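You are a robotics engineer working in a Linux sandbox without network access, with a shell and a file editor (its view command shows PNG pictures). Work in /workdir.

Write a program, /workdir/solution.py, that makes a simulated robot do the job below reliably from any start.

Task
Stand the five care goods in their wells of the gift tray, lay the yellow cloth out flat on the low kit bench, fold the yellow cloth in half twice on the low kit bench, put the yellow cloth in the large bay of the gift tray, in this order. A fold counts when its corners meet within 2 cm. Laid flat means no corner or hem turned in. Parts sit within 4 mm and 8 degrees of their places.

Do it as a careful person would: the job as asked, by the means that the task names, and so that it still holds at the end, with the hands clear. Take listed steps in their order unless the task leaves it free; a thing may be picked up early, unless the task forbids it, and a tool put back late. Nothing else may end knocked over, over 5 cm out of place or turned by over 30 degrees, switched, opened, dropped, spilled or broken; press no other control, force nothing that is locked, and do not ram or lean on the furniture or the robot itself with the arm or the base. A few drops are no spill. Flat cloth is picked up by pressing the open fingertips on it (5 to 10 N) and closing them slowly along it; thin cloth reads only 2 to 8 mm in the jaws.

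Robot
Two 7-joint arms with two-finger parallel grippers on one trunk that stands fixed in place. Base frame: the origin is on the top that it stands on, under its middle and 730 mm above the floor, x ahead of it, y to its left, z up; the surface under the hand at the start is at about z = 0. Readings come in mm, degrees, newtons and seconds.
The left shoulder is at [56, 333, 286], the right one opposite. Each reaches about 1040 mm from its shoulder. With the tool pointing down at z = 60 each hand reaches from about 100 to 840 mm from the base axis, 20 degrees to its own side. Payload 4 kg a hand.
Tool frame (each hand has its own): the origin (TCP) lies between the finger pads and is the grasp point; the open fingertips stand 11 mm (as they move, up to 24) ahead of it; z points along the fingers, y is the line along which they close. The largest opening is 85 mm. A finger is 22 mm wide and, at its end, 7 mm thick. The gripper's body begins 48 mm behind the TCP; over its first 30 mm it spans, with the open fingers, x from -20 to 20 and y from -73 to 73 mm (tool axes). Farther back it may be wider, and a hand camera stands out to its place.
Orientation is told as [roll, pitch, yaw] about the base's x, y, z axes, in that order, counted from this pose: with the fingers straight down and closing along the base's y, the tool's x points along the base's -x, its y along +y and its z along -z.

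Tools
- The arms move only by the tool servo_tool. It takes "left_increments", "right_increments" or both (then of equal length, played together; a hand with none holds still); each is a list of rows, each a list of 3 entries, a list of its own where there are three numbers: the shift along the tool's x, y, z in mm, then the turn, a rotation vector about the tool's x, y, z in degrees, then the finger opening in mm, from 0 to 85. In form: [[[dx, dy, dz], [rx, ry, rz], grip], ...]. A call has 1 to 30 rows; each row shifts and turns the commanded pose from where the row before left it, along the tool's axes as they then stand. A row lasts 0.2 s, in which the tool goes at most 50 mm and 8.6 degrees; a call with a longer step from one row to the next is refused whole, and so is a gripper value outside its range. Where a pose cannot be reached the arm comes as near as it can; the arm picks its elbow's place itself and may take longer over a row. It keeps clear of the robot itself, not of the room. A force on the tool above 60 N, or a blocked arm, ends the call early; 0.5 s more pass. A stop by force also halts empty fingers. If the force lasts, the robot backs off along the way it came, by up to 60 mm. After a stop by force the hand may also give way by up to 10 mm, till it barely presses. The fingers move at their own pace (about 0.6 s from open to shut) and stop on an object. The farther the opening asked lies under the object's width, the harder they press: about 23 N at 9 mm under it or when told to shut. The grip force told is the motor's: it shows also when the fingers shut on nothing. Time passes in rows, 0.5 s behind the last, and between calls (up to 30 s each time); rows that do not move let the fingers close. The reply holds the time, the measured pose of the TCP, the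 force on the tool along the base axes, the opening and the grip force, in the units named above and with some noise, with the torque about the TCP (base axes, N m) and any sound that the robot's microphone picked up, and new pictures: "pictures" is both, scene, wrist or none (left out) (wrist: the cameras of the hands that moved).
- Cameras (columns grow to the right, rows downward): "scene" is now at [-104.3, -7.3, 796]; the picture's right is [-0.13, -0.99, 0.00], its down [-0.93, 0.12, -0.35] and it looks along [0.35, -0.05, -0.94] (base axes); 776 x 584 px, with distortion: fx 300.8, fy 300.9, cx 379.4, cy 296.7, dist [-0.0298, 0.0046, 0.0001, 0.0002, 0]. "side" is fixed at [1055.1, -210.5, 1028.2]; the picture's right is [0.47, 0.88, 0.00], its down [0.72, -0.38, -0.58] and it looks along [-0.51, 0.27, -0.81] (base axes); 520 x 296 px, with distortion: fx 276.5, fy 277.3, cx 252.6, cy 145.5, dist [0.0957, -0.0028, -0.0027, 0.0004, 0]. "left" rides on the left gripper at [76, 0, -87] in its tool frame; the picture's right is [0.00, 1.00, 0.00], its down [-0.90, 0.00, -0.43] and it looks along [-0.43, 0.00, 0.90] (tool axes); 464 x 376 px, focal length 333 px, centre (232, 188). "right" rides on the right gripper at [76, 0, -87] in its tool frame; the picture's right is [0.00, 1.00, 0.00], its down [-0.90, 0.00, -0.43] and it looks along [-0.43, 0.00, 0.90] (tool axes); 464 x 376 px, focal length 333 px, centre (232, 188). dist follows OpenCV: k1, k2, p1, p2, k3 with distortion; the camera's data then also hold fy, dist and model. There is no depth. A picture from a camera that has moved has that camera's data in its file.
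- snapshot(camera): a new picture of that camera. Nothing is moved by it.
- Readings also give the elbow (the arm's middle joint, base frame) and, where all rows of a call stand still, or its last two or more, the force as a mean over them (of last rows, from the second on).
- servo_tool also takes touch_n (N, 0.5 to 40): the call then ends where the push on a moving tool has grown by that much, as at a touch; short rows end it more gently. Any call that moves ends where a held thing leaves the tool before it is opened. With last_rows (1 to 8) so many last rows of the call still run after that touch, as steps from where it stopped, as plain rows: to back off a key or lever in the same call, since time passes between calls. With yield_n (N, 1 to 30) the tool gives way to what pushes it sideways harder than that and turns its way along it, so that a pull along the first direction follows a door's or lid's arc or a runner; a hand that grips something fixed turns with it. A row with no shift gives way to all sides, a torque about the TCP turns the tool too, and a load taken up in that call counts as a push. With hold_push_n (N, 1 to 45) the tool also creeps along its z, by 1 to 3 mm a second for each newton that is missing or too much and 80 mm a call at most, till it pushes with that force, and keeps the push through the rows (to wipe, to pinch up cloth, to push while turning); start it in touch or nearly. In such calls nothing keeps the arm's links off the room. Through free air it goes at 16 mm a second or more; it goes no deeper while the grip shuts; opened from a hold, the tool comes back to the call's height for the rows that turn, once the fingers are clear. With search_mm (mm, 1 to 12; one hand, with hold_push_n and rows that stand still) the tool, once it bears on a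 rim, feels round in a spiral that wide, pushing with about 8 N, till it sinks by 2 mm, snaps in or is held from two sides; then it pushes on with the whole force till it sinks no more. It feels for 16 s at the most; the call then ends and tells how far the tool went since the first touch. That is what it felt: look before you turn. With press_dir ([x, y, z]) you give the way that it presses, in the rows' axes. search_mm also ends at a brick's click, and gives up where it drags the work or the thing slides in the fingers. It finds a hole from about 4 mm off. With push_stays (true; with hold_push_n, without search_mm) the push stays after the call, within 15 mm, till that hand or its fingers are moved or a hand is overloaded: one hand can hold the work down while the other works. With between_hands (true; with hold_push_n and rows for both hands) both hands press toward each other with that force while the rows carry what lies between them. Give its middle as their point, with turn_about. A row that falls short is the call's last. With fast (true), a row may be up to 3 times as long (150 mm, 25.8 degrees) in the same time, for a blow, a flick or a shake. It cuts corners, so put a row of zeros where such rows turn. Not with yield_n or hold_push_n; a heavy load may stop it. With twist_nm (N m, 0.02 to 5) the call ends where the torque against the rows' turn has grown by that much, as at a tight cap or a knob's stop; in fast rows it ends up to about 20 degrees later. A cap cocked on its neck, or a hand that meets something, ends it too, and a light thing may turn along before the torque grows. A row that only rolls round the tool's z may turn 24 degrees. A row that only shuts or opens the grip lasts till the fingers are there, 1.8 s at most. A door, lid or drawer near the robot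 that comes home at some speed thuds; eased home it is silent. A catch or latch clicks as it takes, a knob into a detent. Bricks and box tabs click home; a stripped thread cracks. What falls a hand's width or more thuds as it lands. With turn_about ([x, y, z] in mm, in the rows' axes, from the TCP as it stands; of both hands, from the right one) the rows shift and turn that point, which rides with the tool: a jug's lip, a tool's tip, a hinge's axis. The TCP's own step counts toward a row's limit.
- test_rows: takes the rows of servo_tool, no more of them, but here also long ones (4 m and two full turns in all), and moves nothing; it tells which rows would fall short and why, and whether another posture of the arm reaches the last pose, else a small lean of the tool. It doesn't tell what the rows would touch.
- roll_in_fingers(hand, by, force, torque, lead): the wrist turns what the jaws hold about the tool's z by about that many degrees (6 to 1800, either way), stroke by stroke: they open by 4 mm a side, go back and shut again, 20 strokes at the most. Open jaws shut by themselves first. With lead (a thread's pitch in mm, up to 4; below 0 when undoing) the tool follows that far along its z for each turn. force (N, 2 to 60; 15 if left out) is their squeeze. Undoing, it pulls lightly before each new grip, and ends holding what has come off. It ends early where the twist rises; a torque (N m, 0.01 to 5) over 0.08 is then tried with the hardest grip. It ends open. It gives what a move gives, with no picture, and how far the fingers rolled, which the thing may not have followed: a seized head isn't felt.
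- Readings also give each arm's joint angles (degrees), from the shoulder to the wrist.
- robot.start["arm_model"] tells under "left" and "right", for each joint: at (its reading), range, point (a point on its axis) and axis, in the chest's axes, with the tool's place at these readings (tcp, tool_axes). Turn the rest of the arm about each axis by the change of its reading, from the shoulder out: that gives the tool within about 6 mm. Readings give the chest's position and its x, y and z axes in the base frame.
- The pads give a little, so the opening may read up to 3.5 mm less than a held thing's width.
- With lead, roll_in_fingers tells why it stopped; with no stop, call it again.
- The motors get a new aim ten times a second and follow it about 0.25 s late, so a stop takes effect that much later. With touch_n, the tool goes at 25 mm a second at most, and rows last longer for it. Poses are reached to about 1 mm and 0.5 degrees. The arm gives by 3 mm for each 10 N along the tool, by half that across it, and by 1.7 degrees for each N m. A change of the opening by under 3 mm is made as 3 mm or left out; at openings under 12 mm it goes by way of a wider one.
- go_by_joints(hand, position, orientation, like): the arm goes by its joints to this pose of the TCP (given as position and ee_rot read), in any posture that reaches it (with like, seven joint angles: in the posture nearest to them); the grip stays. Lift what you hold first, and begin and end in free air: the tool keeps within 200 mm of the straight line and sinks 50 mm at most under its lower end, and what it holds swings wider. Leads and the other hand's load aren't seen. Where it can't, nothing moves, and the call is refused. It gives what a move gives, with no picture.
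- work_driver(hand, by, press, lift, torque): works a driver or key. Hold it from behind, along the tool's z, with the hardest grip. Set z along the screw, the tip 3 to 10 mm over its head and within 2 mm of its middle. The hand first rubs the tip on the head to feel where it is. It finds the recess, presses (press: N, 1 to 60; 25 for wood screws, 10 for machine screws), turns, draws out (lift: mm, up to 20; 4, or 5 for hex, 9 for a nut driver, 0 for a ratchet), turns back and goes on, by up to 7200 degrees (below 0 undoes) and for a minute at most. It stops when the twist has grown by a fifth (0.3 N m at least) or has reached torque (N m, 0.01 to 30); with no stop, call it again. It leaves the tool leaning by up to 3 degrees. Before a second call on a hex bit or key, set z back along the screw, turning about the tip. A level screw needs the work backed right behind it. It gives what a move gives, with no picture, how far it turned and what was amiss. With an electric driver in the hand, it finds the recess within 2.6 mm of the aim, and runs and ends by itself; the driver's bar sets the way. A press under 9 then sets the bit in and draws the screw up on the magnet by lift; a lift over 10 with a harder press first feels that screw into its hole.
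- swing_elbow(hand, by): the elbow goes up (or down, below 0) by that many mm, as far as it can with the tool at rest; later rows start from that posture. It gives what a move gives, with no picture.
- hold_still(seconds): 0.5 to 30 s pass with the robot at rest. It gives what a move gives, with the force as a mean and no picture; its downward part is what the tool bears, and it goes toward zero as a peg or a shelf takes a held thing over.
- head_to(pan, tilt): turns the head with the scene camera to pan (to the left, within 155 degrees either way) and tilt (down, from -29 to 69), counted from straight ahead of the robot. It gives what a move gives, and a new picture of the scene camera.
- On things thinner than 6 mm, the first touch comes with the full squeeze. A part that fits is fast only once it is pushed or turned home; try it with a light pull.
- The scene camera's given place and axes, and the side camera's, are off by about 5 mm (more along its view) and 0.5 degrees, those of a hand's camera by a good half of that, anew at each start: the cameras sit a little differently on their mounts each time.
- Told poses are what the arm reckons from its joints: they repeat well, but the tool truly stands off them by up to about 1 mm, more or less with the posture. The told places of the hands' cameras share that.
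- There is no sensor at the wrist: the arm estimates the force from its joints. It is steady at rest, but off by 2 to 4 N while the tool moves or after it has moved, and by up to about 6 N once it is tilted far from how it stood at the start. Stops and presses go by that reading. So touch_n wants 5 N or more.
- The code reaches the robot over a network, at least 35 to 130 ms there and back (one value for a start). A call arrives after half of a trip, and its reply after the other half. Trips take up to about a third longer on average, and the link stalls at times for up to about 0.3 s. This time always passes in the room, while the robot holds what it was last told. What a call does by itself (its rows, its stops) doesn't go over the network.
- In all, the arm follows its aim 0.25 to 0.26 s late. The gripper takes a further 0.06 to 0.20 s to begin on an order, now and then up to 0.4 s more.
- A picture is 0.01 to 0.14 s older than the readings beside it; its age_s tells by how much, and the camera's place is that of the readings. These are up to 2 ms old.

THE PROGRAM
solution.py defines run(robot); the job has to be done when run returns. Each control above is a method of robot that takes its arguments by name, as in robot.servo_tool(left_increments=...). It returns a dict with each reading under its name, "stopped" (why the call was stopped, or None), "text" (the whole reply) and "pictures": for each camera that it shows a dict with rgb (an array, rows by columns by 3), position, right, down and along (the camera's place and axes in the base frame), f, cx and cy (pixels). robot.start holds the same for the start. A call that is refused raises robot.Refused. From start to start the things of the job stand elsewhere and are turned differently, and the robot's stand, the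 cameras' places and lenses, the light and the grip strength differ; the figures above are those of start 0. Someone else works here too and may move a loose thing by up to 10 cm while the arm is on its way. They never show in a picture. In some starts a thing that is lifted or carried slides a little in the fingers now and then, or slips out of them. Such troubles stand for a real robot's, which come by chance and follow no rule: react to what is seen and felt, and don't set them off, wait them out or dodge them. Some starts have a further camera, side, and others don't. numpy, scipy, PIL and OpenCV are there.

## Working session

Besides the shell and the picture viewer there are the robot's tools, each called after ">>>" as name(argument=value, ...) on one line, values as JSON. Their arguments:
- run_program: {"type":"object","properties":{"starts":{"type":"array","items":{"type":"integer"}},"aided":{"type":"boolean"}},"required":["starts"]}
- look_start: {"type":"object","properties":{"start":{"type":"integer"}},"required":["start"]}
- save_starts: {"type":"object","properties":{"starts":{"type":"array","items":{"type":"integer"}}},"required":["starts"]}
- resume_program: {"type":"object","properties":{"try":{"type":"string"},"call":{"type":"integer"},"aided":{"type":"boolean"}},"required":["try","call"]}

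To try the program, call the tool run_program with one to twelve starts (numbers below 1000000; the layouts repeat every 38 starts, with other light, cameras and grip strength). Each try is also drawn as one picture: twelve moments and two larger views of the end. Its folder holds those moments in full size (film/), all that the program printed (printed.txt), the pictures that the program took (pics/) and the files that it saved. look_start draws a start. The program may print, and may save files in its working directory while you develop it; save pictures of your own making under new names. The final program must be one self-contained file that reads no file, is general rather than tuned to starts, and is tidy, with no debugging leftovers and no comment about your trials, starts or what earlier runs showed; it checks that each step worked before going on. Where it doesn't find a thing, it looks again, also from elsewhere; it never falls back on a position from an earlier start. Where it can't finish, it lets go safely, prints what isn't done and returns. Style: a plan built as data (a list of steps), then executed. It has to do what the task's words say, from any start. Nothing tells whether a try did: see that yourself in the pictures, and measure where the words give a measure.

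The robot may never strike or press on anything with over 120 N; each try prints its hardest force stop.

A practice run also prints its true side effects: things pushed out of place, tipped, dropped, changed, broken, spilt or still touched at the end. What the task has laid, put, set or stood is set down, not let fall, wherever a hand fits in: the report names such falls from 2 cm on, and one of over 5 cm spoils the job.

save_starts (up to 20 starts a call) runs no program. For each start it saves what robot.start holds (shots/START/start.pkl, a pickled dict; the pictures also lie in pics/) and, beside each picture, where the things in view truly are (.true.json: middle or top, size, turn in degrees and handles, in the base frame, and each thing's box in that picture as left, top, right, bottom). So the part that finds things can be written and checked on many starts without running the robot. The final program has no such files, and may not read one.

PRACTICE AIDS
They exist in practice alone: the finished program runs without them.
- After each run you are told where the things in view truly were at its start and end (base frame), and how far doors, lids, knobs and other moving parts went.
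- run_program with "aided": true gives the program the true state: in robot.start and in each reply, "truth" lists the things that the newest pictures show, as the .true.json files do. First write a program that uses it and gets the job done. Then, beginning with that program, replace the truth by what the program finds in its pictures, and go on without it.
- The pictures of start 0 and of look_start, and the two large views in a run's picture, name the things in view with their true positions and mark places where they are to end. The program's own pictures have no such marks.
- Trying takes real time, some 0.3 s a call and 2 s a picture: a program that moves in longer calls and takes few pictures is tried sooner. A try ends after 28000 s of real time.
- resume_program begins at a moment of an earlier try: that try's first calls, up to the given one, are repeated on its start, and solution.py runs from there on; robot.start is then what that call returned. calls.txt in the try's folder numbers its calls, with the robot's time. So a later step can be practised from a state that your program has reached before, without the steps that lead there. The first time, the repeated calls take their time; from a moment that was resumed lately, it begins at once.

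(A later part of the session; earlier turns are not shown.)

>>> run_program(starts=[152,156,158,161,168,171,173,174,175,176,178,185], aided=true)

```text
start 152: the program ran to its end; ended at 820 s after 283 calls; force stops 0; side effects: none; picture: runs/042_start152/film.png
truly, at the start (base frame, mm): tin of table wax middle [458.0, 497.0, 22.0], turned 179.0 degrees; small oil bottle middle [564.0, 493.0, 17.0], turned -140.0 degrees; turned wax dauber middle [375.0, 619.0, 36.0], turned 57.0 degrees; blue filler stick middle [345.0, 651.0, 33.0], turned -49.0 degrees; red rubbing block middle [421.0, 690.0, 24.0], turned -90.0 degrees; yellow cloth middle [648.0, 372.0, 18.0], its own corners [[719.0, 419.0, 1.0], [616.0, 445.0, 1.0], [555.0, 298.0, 1.0], [738.0, 358.0, 5.0]], 29% lying open; low kit bench top [304.0, 92.0, 0.0], turned -135.0 degrees; large bay of the gift tray top [297.0, 396.0, 6.0], turned -135.0 degrees; care goods board middle [426.0, 592.0, 10.0], turned -136.0 degrees; gift tray middle [322.0, 371.0, 13.0], turned -135.0 degrees
truly, at the end (base frame, mm): tin of table wax middle [441.0, 345.0, 19.0], turned -148.0 degrees; small oil bottle middle [408.0, 312.0, 48.0], turned -58.0 degrees; turned wax dauber middle [380.0, 284.0, 33.0], turned 167.0 degrees; blue filler stick middle [360.0, 264.0, 30.0], turned 146.0 degrees; red rubbing block middle [339.0, 243.0, 21.0], turned -135.0 degrees; yellow cloth middle [301.0, 396.0, 9.0], its own corners [[304.0, 296.0, 7.0], [302.0, 301.0, 8.0], [296.0, 296.0, 9.0], [296.0, 300.0, 14.0]], 26% lying open; low kit bench top [304.0, 92.0, 0.0], turned -135.0 degrees; large bay of the gift tray top [298.0, 395.0, 6.0], turned -135.0 degrees; care goods board middle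 [426.0, 592.0, 10.0], turned -136.0 degrees; gift tray middle [323.0, 370.0, 13.0], turned -135.0 degrees; rough oak board middle [42.0, -651.0, 61.0], turned 45.0 degrees
The job is done.
G427 L503 A11 B12 P11 C815

start 156: the program ran to its end; ended at 694 s after 234 calls; force stops 0; side effects: none; picture: runs/042_start156/film.png
truly, at the start (base frame, mm): tin of table wax middle [521.0, 518.0, 22.0], turned -85.0 degrees; small oil bottle middle [634.0, 542.0, 17.0], turned 55.0 degrees; turned wax dauber middle [427.0, 557.0, 36.0], turned 104.0 degrees; blue filler stick middle [534.0, 602.0, 33.0], turned -49.0 degrees; red rubbing block middle [369.0, 680.0, 15.0], turned 131.0 degrees; yellow cloth middle [648.0, 393.0, 16.0], its own corners [[703.0, 460.0, 4.0], [588.0, 440.0, 1.0], [579.0, 315.0, 14.0], [731.0, 379.0, 2.0]], 28% lying open; low kit bench top [304.0, 92.0, 0.0], turned -135.0 degrees; large bay of the gift tray top [297.0, 396.0, 6.0], turned -135.0 degrees; care goods board middle [471.0, 591.0, 10.0], turned -125.0 degrees; gift tray middle [322.0, 371.0, 13.0], turned -135.0 degrees
truly, at the end (base frame, mm): tin of table wax middle [441.0, 348.0, 19.0], turned -50.0 degrees; small oil bottle middle [407.0, 312.0, 48.0], turned 76.0 degrees; turned wax dauber middle [380.0, 284.0, 33.0], turned 145.0 degrees; blue filler stick middle [359.0, 264.0, 30.0], turned -85.0 degrees; red rubbing block middle [339.0, 245.0, 21.0], turned 45.0 degrees; yellow cloth middle [300.0, 395.0, 9.0], its own corners [[302.0, 294.0, 7.0], [295.0, 296.0, 8.0], [296.0, 295.0, 12.0], [296.0, 302.0, 17.0]], 27% lying open; low kit bench top [304.0, 92.0, 0.0], turned -135.0 degrees; large bay of the gift tray top [298.0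, 396.0, 6.0], turned -135.0 degrees; care goods board middle [471.0, 591.0, 10.0], turned -125.0 degrees; gift tray middle [322.0, 371.0, 13.0], turned -135.0 degrees; rough oak board middle [42.0, -651.0, 61.0], turned 45.0 degrees
The job is done.
G283 L452 A6 B14 P14 C688

start 158: the program ran to its end; ended at 715 s after 236 calls; force stops 0; side effects: none; picture: runs/042_start158/film.png
truly, at the start (base frame, mm): tin of table wax middle [399.0, 472.0, 22.0], turned -136.0 degrees; small oil bottle middle [473.0, 539.0, 51.0], turned -136.0 degrees; turned wax dauber middle [436.0, 624.0, 36.0], turned -24.0 degrees; blue filler stick middle [337.0, 490.0, 33.0], turned -134.0 degrees; red rubbing block middle [335.0, 650.0, 22.0], turned 24.0 degrees; yellow cloth middle [636.0, 311.0, 16.0], its own corners [[719.0, 371.0, 5.0], [583.0, 370.0, 1.0], [580.0, 312.0, 31.0], [718.0, 260.0, 5.0]], 22% lying open; low kit bench top [269.0, 57.0, 0.0], turned -135.0 degrees; large bay of the gift tray top [262.0, 361.0, 6.0], turned -135.0 degrees; care goods board middle [390.0, 551.0, 10.0], turned -136.0 degrees; gift tray middle [286.0, 336.0, 13.0], turned -135.0 degrees
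truly, at the end (base frame, mm): tin of table wax middle [405.0, 312.0, 19.0], turned 63.0 degrees; small oil bottle middle [372.0, 277.0, 48.0], turned -3.0 degrees; turned wax dauber middle [344.0, 250.0, 33.0], turned -163.0 degrees; blue filler stick middle [322.0, 229.0, 30.0], turned 41.0 degrees; red rubbing block middle [302.0, 210.0, 21.0], turned -135.0 degrees; yellow cloth middle [264.0, 362.0, 9.0], its own corners [[269.0, 264.0, 7.0], [256.0, 263.0, 8.0], [259.0, 264.0, 8.0], [260.0, 266.0, 12.0]], 26% lying open; low kit bench top [269.0, 57.0, 0.0], turned -135.0 degrees; large bay of the gift tray top [262.0, 361.0, 6.0], turned -135.0 degrees; care goods board middle [390.0, 551.0, 10.0], turned -136.0 degrees; gift tray middle [286.0, 336.0, 13.0], turned -135.0 degrees; rough oak board middle [7.0, -686.0, 61.0], turned 45.0 degrees
The job is done.
G269 L481 A7 B27 P13 C712

start 161: the program ran to its end; ended at 665 s after 223 calls; force stops 0; side effects: none; picture: runs/042_start161/film.png
truly, at the start (base frame, mm): tin of table wax middle [429.0, 494.0, 22.0], turned 15.0 degrees; small oil bottle middle [506.0, 514.0, 51.0], turned 29.0 degrees; turned wax dauber middle [390.0, 619.0, 36.0], turned 178.0 degrees; blue filler stick middle [377.0, 682.0, 24.0], turned -55.0 degrees; red rubbing block middle [336.0, 546.0, 15.0], turned -135.0 degrees; yellow cloth middle [674.0, 349.0, 16.0], its own corners [[760.0, 417.0, 2.0], [637.0, 401.0, 1.0], [556.0, 279.0, 13.0], [743.0, 306.0, 1.0]], 32% lying open; low kit bench top [304.0, 92.0, 0.0], turned -135.0 degrees; large bay of the gift tray top [297.0, 396.0, 6.0], turned -135.0 degrees; gift tray middle [322.0, 371.0, 13.0], turned -135.0 degrees; care goods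 board middle [448.0, 573.0, 10.0], turned -136.0 degrees
truly, at the end (base frame, mm): tin of table wax middle [442.0, 346.0, 19.0], turned -3.0 degrees; small oil bottle middle [407.0, 311.0, 48.0], turned 105.0 degrees; turned wax dauber middle [380.0, 285.0, 33.0], turned -109.0 degrees; blue filler stick middle [360.0, 263.0, 30.0], turned 84.0 degrees; red rubbing block middle [340.0, 244.0, 21.0], turned 45.0 degrees; yellow cloth middle [301.0, 395.0, 8.0], its own corners [[304.0, 298.0, 7.0], [304.0, 294.0, 8.0], [298.0, 295.0, 12.0], [298.0, 303.0, 21.0]], 26% lying open; low kit bench top [304.0, 92.0, 0.0], turned -135.0 degrees; large bay of the gift tray top [298.0, 395.0, 6.0], turned -135.0 degrees; care goods board middle [448.0, 573.0, 10.0], turned -136.0 degrees; gift tray middle [323.0, 370.0, 13.0], turned -135.0 degrees; rough oak board middle [42.0, -651.0, 61.0], turned 45.0 degrees
The job is done.
G267 L439 A10 B15 P17 C660

start 168: the program ran to its end; ended at 961 s after 349 calls; force stops 0; side effects: none; picture: runs/042_start168/film.png
truly, at the start (base frame, mm): tin of table wax middle [493.0, 487.0, 20.0], turned 97.0 degrees; small oil bottle middle [370.0, 486.0, 38.0], turned -67.0 degrees; turned wax dauber middle [399.0, 634.0, 36.0], turned 71.0 degrees; blue filler stick middle [492.0, 634.0, 33.0], turned 172.0 degrees; red rubbing block middle [313.0, 651.0, 13.0], turned 125.0 degrees; yellow cloth middle [676.0, 390.0, 20.0], its own corners [[757.0, 440.0, 1.0], [645.0, 414.0, 1.0], [575.0, 341.0, 1.0], [765.0, 333.0, 4.0]], 28% lying open; low kit bench top [304.0, 92.0, 0.0], turned -135.0 degrees; large bay of the gift tray top [297.0, 396.0, 6.0], turned -135.0 degrees; care goods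 board middle [435.0, 583.0, 10.0], turned -135.0 degrees
truly, at the end (base frame, mm): tin of table wax middle [442.0, 348.0, 19.0], turned 9.0 degrees; small oil bottle middle [406.0, 313.0, 48.0], turned -93.0 degrees; turned wax dauber middle [379.0, 284.0, 33.0], turned -99.0 degrees; blue filler stick middle [359.0, 265.0, 30.0], turned 32.0 degrees; red rubbing block middle [340.0, 244.0, 21.0], turned -135.0 degrees; yellow cloth middle [412.0, -56.0, 1.0], its own corners [[411.0, -265.0, 1.0], [617.0, -56.0, 5.0], [410.0, 148.0, 1.0], [207.0, -55.0, 1.0]], 100% lying open; low kit bench top [304.0, 92.0, 0.0], turned -135.0 degrees; large bay of the gift tray top [297.0, 396.0, 6.0], turned -135.0 degrees; care goods board middle [435.0, 583.0, 10.0], turned -135.0 degrees; gift tray middle [322.0, 371.0, 13.0], turned -135.0 degrees; rough oak board middle [42.0, -651.0, 61.0], turned 45.0 degrees
Not done: lay the cloth out flat; fold the cloth once; fold the cloth a second time; put the cloth in the large bay; see that the goods still stand in their wells.
G287 L420 A4 B52! L953!

start 171: the program ran to its end; ended at 658 s after 228 calls; force stops 0; side effects: none; picture: runs/042_start171/film.png
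truly, at the start (base frame, mm): tin of table wax middle [435.0, 489.0, 22.0], turned -121.0 degrees; small oil bottle middle [530.0, 549.0, 51.0], turned -157.0 degrees; turned wax dauber middle [455.0, 612.0, 36.0], turned 141.0 degrees; blue filler stick middle [547.0, 607.0, 24.0], turned 144.0 degrees; red rubbing block middle [388.0, 688.0, 23.0], turned -118.0 degrees; yellow cloth middle [615.0, 465.0, 16.0], its own corners [[682.0, 535.0, 1.0], [569.0, 503.0, 1.0], [531.0, 407.0, 10.0], [742.0, 441.0, 3.0]], 33% lying open; low kit bench top [304.0, 92.0, 0.0], turned -135.0 degrees; large bay of the gift tray top [297.0, 396.0, 6.0], turned -135.0 degrees; care goods board middle [435.0, 583.0, 10.0], turned -135.0 degrees; gift tray middle [322.0, 371.0, 13.0], turned -135.0 degrees
truly, at the end (base frame, mm): tin of table wax middle [441.0, 347.0, 19.0], turned -70.0 degrees; small oil bottle middle [406.0, 312.0, 48.0], turned 38.0 degrees; turned wax dauber middle [379.0, 284.0, 33.0], turned -109.0 degrees; blue filler stick middle [357.0, 265.0, 30.0], turned 103.0 degrees; red rubbing block middle [338.0, 244.0, 21.0], turned -135.0 degrees; yellow cloth middle [299.0, 394.0, 9.0], its own corners [[301.0, 298.0, 7.0], [297.0, 298.0, 9.0], [293.0, 294.0, 10.0], [299.0, 299.0, 12.0]], 26% lying open; low kit bench top [304.0, 92.0, 0.0], turned -135.0 degrees; large bay of the gift tray top [297.0, 396.0, 6.0], turned -135.0 degrees; care goods board middle [435.0, 583.0, 10.0], turned -135.0 degrees; gift tray middle [322.0, 371.0, 13.0], turned -135.0 degrees; rough oak board middle [42.0, -651.0, 61.0], turned 45.0 degrees
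The job is done.
G303 L439 A3 B15 P9 C653

start 173: the program ran to its end; ended at 793 s after 269 calls; force stops 0; side effects: none; picture: runs/042_start173/film.png
truly, at the start (base frame, mm): tin of table wax middle [507.0, 641.0, 22.0], turned 86.0 degrees; small oil bottle middle [571.0, 512.0, 17.0], turned 45.0 degrees; turned wax dauber middle [375.0, 633.0, 36.0], turned -3.0 degrees; blue filler stick middle [317.0, 565.0, 24.0], turned 107.0 degrees; red rubbing block middle [432.0, 687.0, 24.0], turned -125.0 degrees; yellow cloth middle [663.0, 376.0, 17.0], its own corners [[725.0, 435.0, 1.0], [621.0, 420.0, 1.0], [577.0, 309.0, 16.0], [774.0, 363.0, 6.0]], 32% lying open; low kit bench top [304.0, 92.0, 0.0], turned -135.0 degrees; large bay of the gift tray top [297.0, 396.0, 6.0], turned -135.0 degrees; gift tray middle [322.0, 371.0, 13.0], turned -135.0 degrees; care goods board middle [435.0, 608.0, 10.0], turned -137.0 degrees
truly, at the end (base frame, mm): tin of table wax middle [444.0, 347.0, 19.0], turned 37.0 degrees; small oil bottle middle [409.0, 313.0, 48.0], turned -68.0 degrees; turned wax dauber middle [382.0, 285.0, 33.0], turned 86.0 degrees; blue filler stick middle [361.0, 265.0, 30.0], turned 112.0 degrees; red rubbing block middle [340.0, 245.0, 21.0], turned 45.0 degrees; yellow cloth middle [302.0, 394.0, 9.0], its own corners [[304.0, 297.0, 7.0], [299.0, 298.0, 8.0], [297.0, 294.0, 13.0], [303.0, 300.0, 14.0]], 26% lying open; low kit bench top [304.0, 92.0, 0.0], turned -135.0 degrees; large bay of the gift tray top [301.0, 396.0, 6.0], turned -135.0 degrees; care goods board middle [435.0, 608.0, 10.0], turned -137.0 degrees; gift tray middle [326.0, 372.0, 13.0], turned -135.0 degrees; rough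 oak board middle [42.0, -651.0, 61.0], turned 45.0 degrees
The job is done.
G434 L572 A4 B15 P10 C788

start 174: the program ran to its end; ended at 708 s after 238 calls; force stops 0; side effects: none; picture: runs/042_start174/film.png
truly, at the start (base frame, mm): tin of table wax middle [482.0, 480.0, 19.0], turned 155.0 degrees; small oil bottle middle [604.0, 614.0, 17.0], turned -63.0 degrees; turned wax dauber middle [430.0, 684.0, 36.0], turned -168.0 degrees; blue filler stick middle [478.0, 585.0, 33.0], turned -44.0 degrees; red rubbing block middle [384.0, 508.0, 21.0], turned 57.0 degrees; yellow cloth middle [647.0, 413.0, 16.0], its own corners [[700.0, 495.0, 1.0], [602.0, 433.0, 1.0], [579.0, 312.0, 1.0], [767.0, 420.0, 2.0]], 32% lying open; low kit bench top [304.0, 92.0, 0.0], turned -135.0 degrees; large bay of the gift tray top [297.0, 396.0, 6.0], turned -135.0 degrees; care goods board middle [447.0, 589.0, 10.0], turned -150.0 degrees; gift tray middle [322.0, 371.0, 13.0], turned -135.0 degrees
truly, at the end (base frame, mm): tin of table wax middle [442.0, 347.0, 19.0], turned 75.0 degrees; small oil bottle middle [407.0, 313.0, 48.0], turned -4.0 degrees; turned wax dauber middle [380.0, 285.0, 33.0], turned -149.0 degrees; blue filler stick middle [359.0, 263.0, 30.0], turned 33.0 degrees; red rubbing block middle [339.0, 244.0, 21.0], turned 45.0 degrees; yellow cloth middle [300.0, 398.0, 9.0], its own corners [[301.0, 299.0, 7.0], [297.0, 301.0, 7.0], [293.0, 300.0, 8.0], [292.0, 303.0, 9.0]], 26% lying open; low kit bench top [304.0, 92.0, 0.0], turned -135.0 degrees; large bay of the gift tray top [298.0, 395.0, 6.0], turned -135.0 degrees; care goods board middle [447.0, 589.0, 10.0], turned -150.0 degrees; gift tray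 middle [322.0, 371.0, 13.0], turned -135.0 degrees; rough oak board middle [42.0, -651.0, 61.0], turned 45.0 degrees
The job is done.
G340 L473 A5 B10 P10 C703

start 175: the program ran to its end; ended at 747 s after 257 calls; force stops 0; side effects: none; picture: runs/042_start175/film.png
truly, at the start (base frame, mm): tin of table wax middle [472.0, 463.0, 21.0], turned -52.0 degrees; small oil bottle middle [562.0, 551.0, 51.0], turned 70.0 degrees; turned wax dauber middle [294.0, 598.0, 27.0], turned 95.0 degrees; blue filler stick middle [406.0, 538.0, 33.0], turned -26.0 degrees; red rubbing block middle [440.0, 659.0, 24.0], turned 146.0 degrees; yellow cloth middle [673.0, 385.0, 18.0], its own corners [[739.0, 424.0, 1.0], [639.0, 424.0, 1.0], [571.0, 330.0, 1.0], [753.0, 322.0, 4.0]], 30% lying open; low kit bench top [304.0, 92.0, 0.0], turned -135.0 degrees; large bay of the gift tray top [297.0, 396.0, 6.0], turned -135.0 degrees; care goods board middle [458.0, 591.0, 10.0], turned -139.0 degrees
truly, at the end (base frame, mm): tin of table wax middle [441.0, 346.0, 19.0], turned 130.0 degrees; small oil bottle middle [407.0, 311.0, 48.0], turned 103.0 degrees; turned wax dauber middle [380.0, 284.0, 33.0], turned 23.0 degrees; blue filler stick middle [360.0, 263.0, 30.0], turned 118.0 degrees; red rubbing block middle [340.0, 244.0, 21.0], turned -135.0 degrees; yellow cloth middle [301.0, 394.0, 9.0], its own corners [[301.0, 293.0, 7.0], [296.0, 294.0, 8.0], [312.0, 298.0, 9.0], [301.0, 299.0, 7.0]], 27% lying open; low kit bench top [304.0, 92.0, 0.0], turned -135.0 degrees; large bay of the gift tray top [298.0, 395.0, 6.0], turned -135.0 degrees; care goods board middle [458.0, 591.0, 10.0], turned -139.0 degrees; gift tray middle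 [323.0, 370.0, 13.0], turned -135.0 degrees; rough oak board middle [42.0, -651.0, 61.0], turned 45.0 degrees
The job is done.
G258 L510 A6 B14 P17 C742

start 176: the program ran to its end; ended at 730 s after 248 calls; force stops 0; side effects: none; picture: runs/042_start176/film.png
truly, at the start (base frame, mm): tin of table wax middle [398.0, 649.0, 22.0], turned 69.0 degrees; small oil bottle middle [421.0, 482.0, 51.0], turned -3.0 degrees; turned wax dauber middle [414.0, 566.0, 36.0], turned -175.0 degrees; blue filler stick middle [482.0, 592.0, 33.0], turned -171.0 degrees; red rubbing block middle [498.0, 635.0, 24.0], turned -131.0 degrees; yellow cloth middle [656.0, 394.0, 15.0], its own corners [[699.0, 459.0, 1.0], [602.0, 414.0, 1.0], [599.0, 297.0, 3.0], [750.0, 394.0, 2.0]], 31% lying open; low kit bench top [304.0, 92.0, 0.0], turned -135.0 degrees; large bay of the gift tray top [297.0, 396.0, 6.0], turned -135.0 degrees; care goods board middle [448.0, 574.0, 10.0], turned -137.0 degrees; gift tray middle [322.0, 371.0, 13.0], turned -135.0 degrees
truly, at the end (base frame, mm): tin of table wax middle [441.0, 347.0, 19.0], turned 8.0 degrees; small oil bottle middle [407.0, 313.0, 48.0], turned 34.0 degrees; turned wax dauber middle [379.0, 285.0, 33.0], turned 86.0 degrees; blue filler stick middle [358.0, 264.0, 30.0], turned 18.0 degrees; red rubbing block middle [338.0, 244.0, 21.0], turned -135.0 degrees; yellow cloth middle [300.0, 397.0, 9.0], its own corners [[300.0, 297.0, 7.0], [295.0, 300.0, 8.0], [292.0, 299.0, 9.0], [294.0, 299.0, 14.0]], 26% lying open; low kit bench top [304.0, 92.0, 0.0], turned -135.0 degrees; large bay of the gift tray top [297.0, 396.0, 6.0], turned -135.0 degrees; care goods board middle [448.0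, 574.0, 10.0], turned -137.0 degrees; gift tray middle [322.0, 371.0, 13.0], turned -135.0 degrees; rough oak board middle [42.0, -651.0, 61.0], turned 45.0 degrees
The job is done.
G256 L393 A11 B13 P9 C725

start 178: the program ran to its end; ended at 746 s after 256 calls; force stops 0; side effects: none; picture: runs/042_start178/film.png
truly, at the start (base frame, mm): tin of table wax middle [463.0, 513.0, 22.0], turned -135.0 degrees; small oil bottle middle [399.0, 556.0, 51.0], turned 22.0 degrees; turned wax dauber middle [477.0, 673.0, 36.0], turned 29.0 degrees; blue filler stick middle [296.0, 577.0, 24.0], turned 54.0 degrees; red rubbing block middle [537.0, 544.0, 24.0], turned -120.0 degrees; yellow cloth middle [642.0, 397.0, 17.0], its own corners [[722.0, 429.0, 4.0], [611.0, 434.0, 1.0], [541.0, 346.0, 1.0], [732.0, 347.0, 2.0]], 31% lying open; low kit bench top [304.0, 92.0, 0.0], turned -135.0 degrees; large bay of the gift tray top [297.0, 396.0, 6.0], turned -135.0 degrees; care goods board middle [451.0, 592.0, 10.0], turned -135.0 degrees; gift tray middle [322.0, 371.0, 13.0], turned -135.0 degrees
truly, at the end (base frame, mm): tin of table wax middle [442.0, 347.0, 19.0], turned -102.0 degrees; small oil bottle middle [407.0, 312.0, 48.0], turned -14.0 degrees; turned wax dauber middle [379.0, 285.0, 33.0], turned -134.0 degrees; blue filler stick middle [359.0, 264.0, 30.0], turned 51.0 degrees; red rubbing block middle [337.0, 244.0, 21.0], turned -135.0 degrees; yellow cloth middle [300.0, 394.0, 9.0], its own corners [[301.0, 296.0, 7.0], [296.0, 298.0, 7.0], [299.0, 295.0, 8.0], [297.0, 300.0, 10.0]], 26% lying open; low kit bench top [304.0, 92.0, 0.0], turned -135.0 degrees; large bay of the gift tray top [298.0, 396.0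, 6.0], turned -135.0 degrees; care goods board middle [451.0, 592.0, 10.0], turned -135.0 degrees; gift tray middle [322.0, 371.0, 13.0], turned -135.0 degrees; rough oak board middle [42.0, -651.0, 61.0], turned 45.0 degrees
The job is done.
G250 L510 A8 B10 P6 C741

start 185: the program ran to its end; ended at 1026 s after 344 calls; force stops 0; side effects: care block on the floor; picture: runs/042_start185/film.png
truly, at the start (base frame, mm): tin of table wax middle [443.0, 465.0, 22.0], turned 4.0 degrees; small oil bottle middle [494.0, 552.0, 51.0], turned 147.0 degrees; turned wax dauber middle [465.0, 610.0, 36.0], turned -124.0 degrees; blue filler stick middle [352.0, 525.0, 24.0], turned 72.0 degrees; red rubbing block middle [353.0, 629.0, 24.0], turned 144.0 degrees; yellow cloth middle [654.0, 421.0, 18.0], its own corners [[702.0, 498.0, 1.0], [583.0, 478.0, 1.0], [654.0, 258.0, 12.0], [752.0, 401.0, 3.0]], 32% lying open; low kit bench top [304.0, 92.0, 0.0], turned -135.0 degrees; large bay of the gift tray top [297.0, 396.0, 6.0], turned -135.0 degrees; gift tray middle [322.0, 371.0, 13.0], turned -135.0 degrees; care goods board middle [435.0, 583.0, 10.0], turned -135.0 degrees
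truly, at the end (base frame, mm): tin of table wax middle [441.0, 347.0, 19.0], turned 52.0 degrees; small oil bottle middle [406.0, 312.0, 48.0], turned -37.0 degrees; turned wax dauber middle [379.0, 284.0, 33.0], turned 131.0 degrees; blue filler stick middle [359.0, 264.0, 30.0], turned 86.0 degrees; red rubbing block middle [486.0, 1409.0, -717.0], turned -58.0 degrees; yellow cloth middle [299.0, 393.0, 8.0], its own corners [[302.0, 293.0, 7.0], [296.0, 297.0, 8.0], [294.0, 293.0, 9.0], [300.0, 298.0, 12.0]], 27% lying open; low kit bench top [304.0, 92.0, 0.0], turned -135.0 degrees; large bay of the gift tray top [297.0, 396.0, 6.0], turned -135.0 degrees; care goods board middle [435.0, 583.0, 10.0], turned -135.0 degrees; gift tray middle [322.0, 371.0, 13.0], turned -135.0 degrees; rough oak board middle [42.0, -651.0, 61.0], turned 45.0 degrees
Not done: stand the goods in their wells; see that the goods still stand in their wells.
G544! L675 A5 B13 P8 C1022!
```

```bash
cd /workdir/dev; export OMP_NUM_THREADS=1; python3 t69.py 042; sed -n '1,/STEP fill_wells/p' ../runs/042_start185/log.txt | cut -c1-210 | head -90
```

```text
bottom0 top3 + 042 152 n1 h1 165 A11 z[1,1,1,5] x2.1/4.0 2.9/2.5 B12 2.5 P11
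bottom0 top3 + 042 156 n1 h2 165 A6 z[2,1,1,11] 3.6/2.5 B14 4.3 P14
bottom0 top3 + 042 158 n1 h3 165 A7 z[1,1,1,1] 2.4/4.9 B27 4.1 P13
bottom0 top3 + 042 161 n1 h2 18 A10 z[1,1,1,12] 2.8/2.0 B15 4.4 P17
bottom0 top3 + 042 171 n1 h2 165 A3 z[1,1,1,2] 3.2/4.4 B15 4.8 P9
bottom0 top3 + 042 173 n1 h2 165 A4 z[2,1,1,3] 3.2/3.6 B15 3.6 P10
bottom0 top3 + 042 174 n1 h2 18 A5 z[3,1,1,1] 3.0/4.2 B10 2.7 P10
bottom0 top3 + 042 176 n1 h2 165 A11 z[1,1,1,6] x2.0/4.0 2.6/3.6 B13 3.6 P9
bottom0 top3 + 042 178 n1 h3 18 A8 z[1,1,1,1] 2.9/3.8 B10 2.9 P6
bottom0 top3 + 042 185 n1 h2 18 A5 z[1,1,1,2] 2.9/3.6 B13 4.3 P8
bottom2 top1 + 042 168 n1 h2 165 A4 z[3,1,1,1] 6.8/2.4 B52!
bottom3 top2 + 042 175 n1 h3 165 A6 z[1,1,1,7] 4.0/4.0 B14 4.0 P17
tray [322.1, 371.4, -0.0] 45.0 0.9 [-3.2, 1.2, 3.1, 0.1, 0.1, -0.0]
STEP survey True 26.4 7
note tin 250 0.4 [443.1, 465.5, 24.2] 8 err [0.1, 0.5, 2.2] 0
note bottle 250 0.5 [494.2, 551.4, 50.5] 0 err [0.2, -0.6, -0.5] 0
note dauber 250 0.6 [465.0, 610.4, 35.1] 0 err [0.0, 0.4, -0.9] 0
note stick 250 0.5 [352.4, 524.5, 24.3] 0 err [0.4, -0.5, 0.3] 0
note block 250 0.7 [353.3, 628.7, 23.9] 0 err [0.3, -0.3, -0.1] 0
note bottle 15 0.5 [493.8, 551.5, 50.3] 0 err [-0.2, -0.5, -0.7] 0
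note dauber 15 0.5 [464.7, 610.5, 35.6] 0 err [-0.3, 0.5, -0.4] 0
MOVE bottle well 29.8 [493.8, 551.5, 56.1] lean 0 0 56.0
hover 0.8 [-0.1, -0.1, 0.2]
closed t64/89 |l [494, 551, 56] [0, 0, 156] F[-1, -1, 0] w33.6 g30 
carry 70 2
lost t66/94 |l [482, 522, 125] [0, 0, 143] F[0, -1, -1] w0.0 g24 stopped in row 6 (left hand): the held thing left the tool; 
follow [-0.3, -0.2, -0.0] 0.8
note bottle 250 0.5 [495.1, 554.2, 50.5] 0 err [0.1, 0.2, -0.5] 0
note bottle 15 0.5 [495.1, 553.7, 50.2] 0 err [0.1, -0.3, -0.8] 0
note dauber 15 0.5 [464.7, 610.2, 35.7] 0 err [-0.3, 0.2, -0.3] 0
MOVE dauber well 29.7 [464.7, 610.2, 60.7] lean 0 0 52.0
hover 0.8 [0.3, 0.1, 0.2]
closed t114/157 |l [465, 610, 60] [0, 0, 150] F[0, -1, 0] w25.6 g30 
carry 70 2
follow [0.3, 0.1, 0.0] 0.7
held 54 54 [-0.5, -0.1, -0.2] [0.0, -0.1, -0.0] true [-0.6, -0.1, 0.1] 0
down t125/175 |l [379, 284, 57] [0, 0, 44] F[0, -1, 0] w25.6 g30 stopped in row 13 (left hand): the force on the tool changed
  over [0.9, -0.1, 0.7]
follow [-0.2, 0.0, -0.0] 0.8
note dauber 60 0.6 [379.3, 284.7, 33.0] 0 err [0.3, -0.3, -0.0] 0
note stick 15 0.6 [352.4, 524.7, 23.9] 0 err [0.4, -0.3, -0.1] 0
MOVE stick well 28.7 [352.4, 524.7, 43.1] lean 0 0 38.2
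hover 0.7 [-0.3, -0.2, 0.1]
closed t157/217 |l [353, 525, 44] [0, 0, -148] F[0, -2, -1] w16.1 g30 
carry 90 2
follow [0.3, 0.2, -0.0] 0.7
held 100 100 [-0.1, -0.0, -0.1] [-0.0, -0.0, 0.0] true [-1.0, -0.1, -0.1] 1
down t167/233 |l [360, 265, 50] [0, 0, -135] F[-1, -1, 0] w16.1 g29 stopped in row 12 (left hand): the force on the tool changed
  over [0.9, 0.1, 0.3]
follow [-0.4, -0.3, -0.0] 0.8
note dauber 60 0.5 [379.3, 284.7, 33.1] 0 err [0.3, -0.3, 0.1] 0
note stick 60 0.5 [358.8, 264.3, 30.2] 1 err [-0.2, 0.3, 0.2] 0
note tin 15 0.4 [443.2, 464.8, 22.4] 0 err [0.2, -0.2, 0.4] 0
MOVE tin well 26.3 [443.2, 464.8, 44.4] lean 0 0 72.0
hover 0.6 [-0.0, -0.4, -0.1]
closed t198/274 |l [443, 465, 44] [0, 0, 177] F[-2, 0, 0] w49.6 g30 
carry 50 2
follow [-0.0, 0.2, -0.0] 0.6
held 43 43 [0.2, 0.0, -0.1] [-0.0, -0.4, -0.0] true [0.2, 0.0, 0.2] 0
down t206/290 |l [440, 347, 41] [0, 0, -135] F[-1, 0, 0] w49.6 g30 stopped in row 12 (left hand): the force on the tool changed
  over [-0.1, 0.3, 0.9]
follow [0.2, -0.5, -0.0] 0.7
note dauber 60 0.6 [379.4, 284.4, 33.0] 1 err [0.4, 0.4, 0.0] 0
note stick 60 0.5 [359.0, 264.4, 30.6] 1 err [-0.0, 0.4, 0.6] 0
note tin 60 0.4 [441.0, 347.4, 20.5] 1 err [0.0, 0.4, 1.5] 0
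note block 15 0.7 [353.0, 628.6, 23.6] 0 err [-0.0, -0.4, -0.4] 0
MOVE block well 25.4 [353.0, 628.6, 44.6] lean 0 0 72.0
hover 0.9 [0.1, 0.1, 0.1]
closed t235/330 |l [353, 629, 44] [0, 0, -36] F[-1, 0, -1] w50.4 g30 
carry 90 2
lost t238/335 |l [354, 619, 135] [0, 0, -43] F[0, 0, -2] w0.0 g24 stopped in row 5 (left hand): the held thing left the tool; 
follow [-0.1, -0.1, -0.0] 0.7
note dauber 60 0.6 [379.4, 284.4, 33.1] 0 err [0.4, 0.4, 0.1] 0
note stick 60 0.5 [358.8, 264.2, 30.6] 1 err [-0.2, 0.2, 0.6] 0
note tin 60 0.4 [441.0, 347.4, 20.5] 1 err [0.0, 0.4, 1.5] 0
note block 250 0.0 [432.7, 792.3, 32.8] 125 err [-53.3, -616.7, 749.8] 90
STRAIGHTEN [0.4, 43.2, 108.4, 95.9, -39.8, 96.9, -56.9]
  -> [-62.4, 21.0, -5.8, 97.6, 2.4, 61.5, -2.3]
note block 250 0.0
note block 250 0.1 [646.9, 843.1, 27.3] 83 err [160.9, -565.9, 744.3] 90
note block 250 0.2 [401.1, 1011.8, 49.2] 62 err [-84.9, -397.2, 766.2] 90
note block 250 0.1 [276.2, 990.7, 19.5] 23 err [-209.8, -418.3, 736.5] 90
note block 250 0.0
note block 250 0.0 [338.6, 242.6, 22.5] 2 err [-147.4, -1166.4, 739.5] 90
note block 250 0.1 [619.6, 655.2, 44.5] 38 err [133.6, -753.8, 761.5] 90
STRAIGHTEN [-40.6, 36.4, -76.0, 80.7, 33.8, 88.8, 78.3]
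  -> [-4.9, 20.7, -8.9, 98.2, 3.6, 61.2, -2.4]
note block 250 0.0
note block 250 0.0 [337.0, 243.4, 22.6] 2 err [-149.0, -1165.6, 739.6] 90
note bottle 15 0.5 [495.2, 553.9, 50.3] 0 err [0.2, -0.1, -0.7] 0
note block 160 0.0
MOVE bottle well 29.8 [495.2, 553.9, 56.1] lean 0 0 56.0
hover 0.8 [-0.2, 0.1, 0.1]
closed t405/567 |l [496, 554, 56] [0, 0, -133] F[0, 0, 0] w33.6 g30 
carry 80 2
follow [0.5, -0.0, 0.0] 0.6
held 47 47 [-0.7, -0.2, -0.1] [0.1, 0.1, -0.0] true [-0.5, -0.2, -0.5] 0
down t419/593 |l [406, 311, 53] [0, 0, 45] F[-1, -1, -1] w33.6 g30 stopped in row 13 (left hand): the force on the tool changed
  over [-0.3, -0.5, 0.1]
follow [-0.3, 0.1, -0.0] 0.6
note dauber 60 0.4 [379.3, 284.4, 32.6] 0 err [0.3, 0.4, -0.4] 0
note stick 60 0.5 [358.9, 264.0, 29.8] 1 err [-0.1, -0.0, -0.2] 0
```

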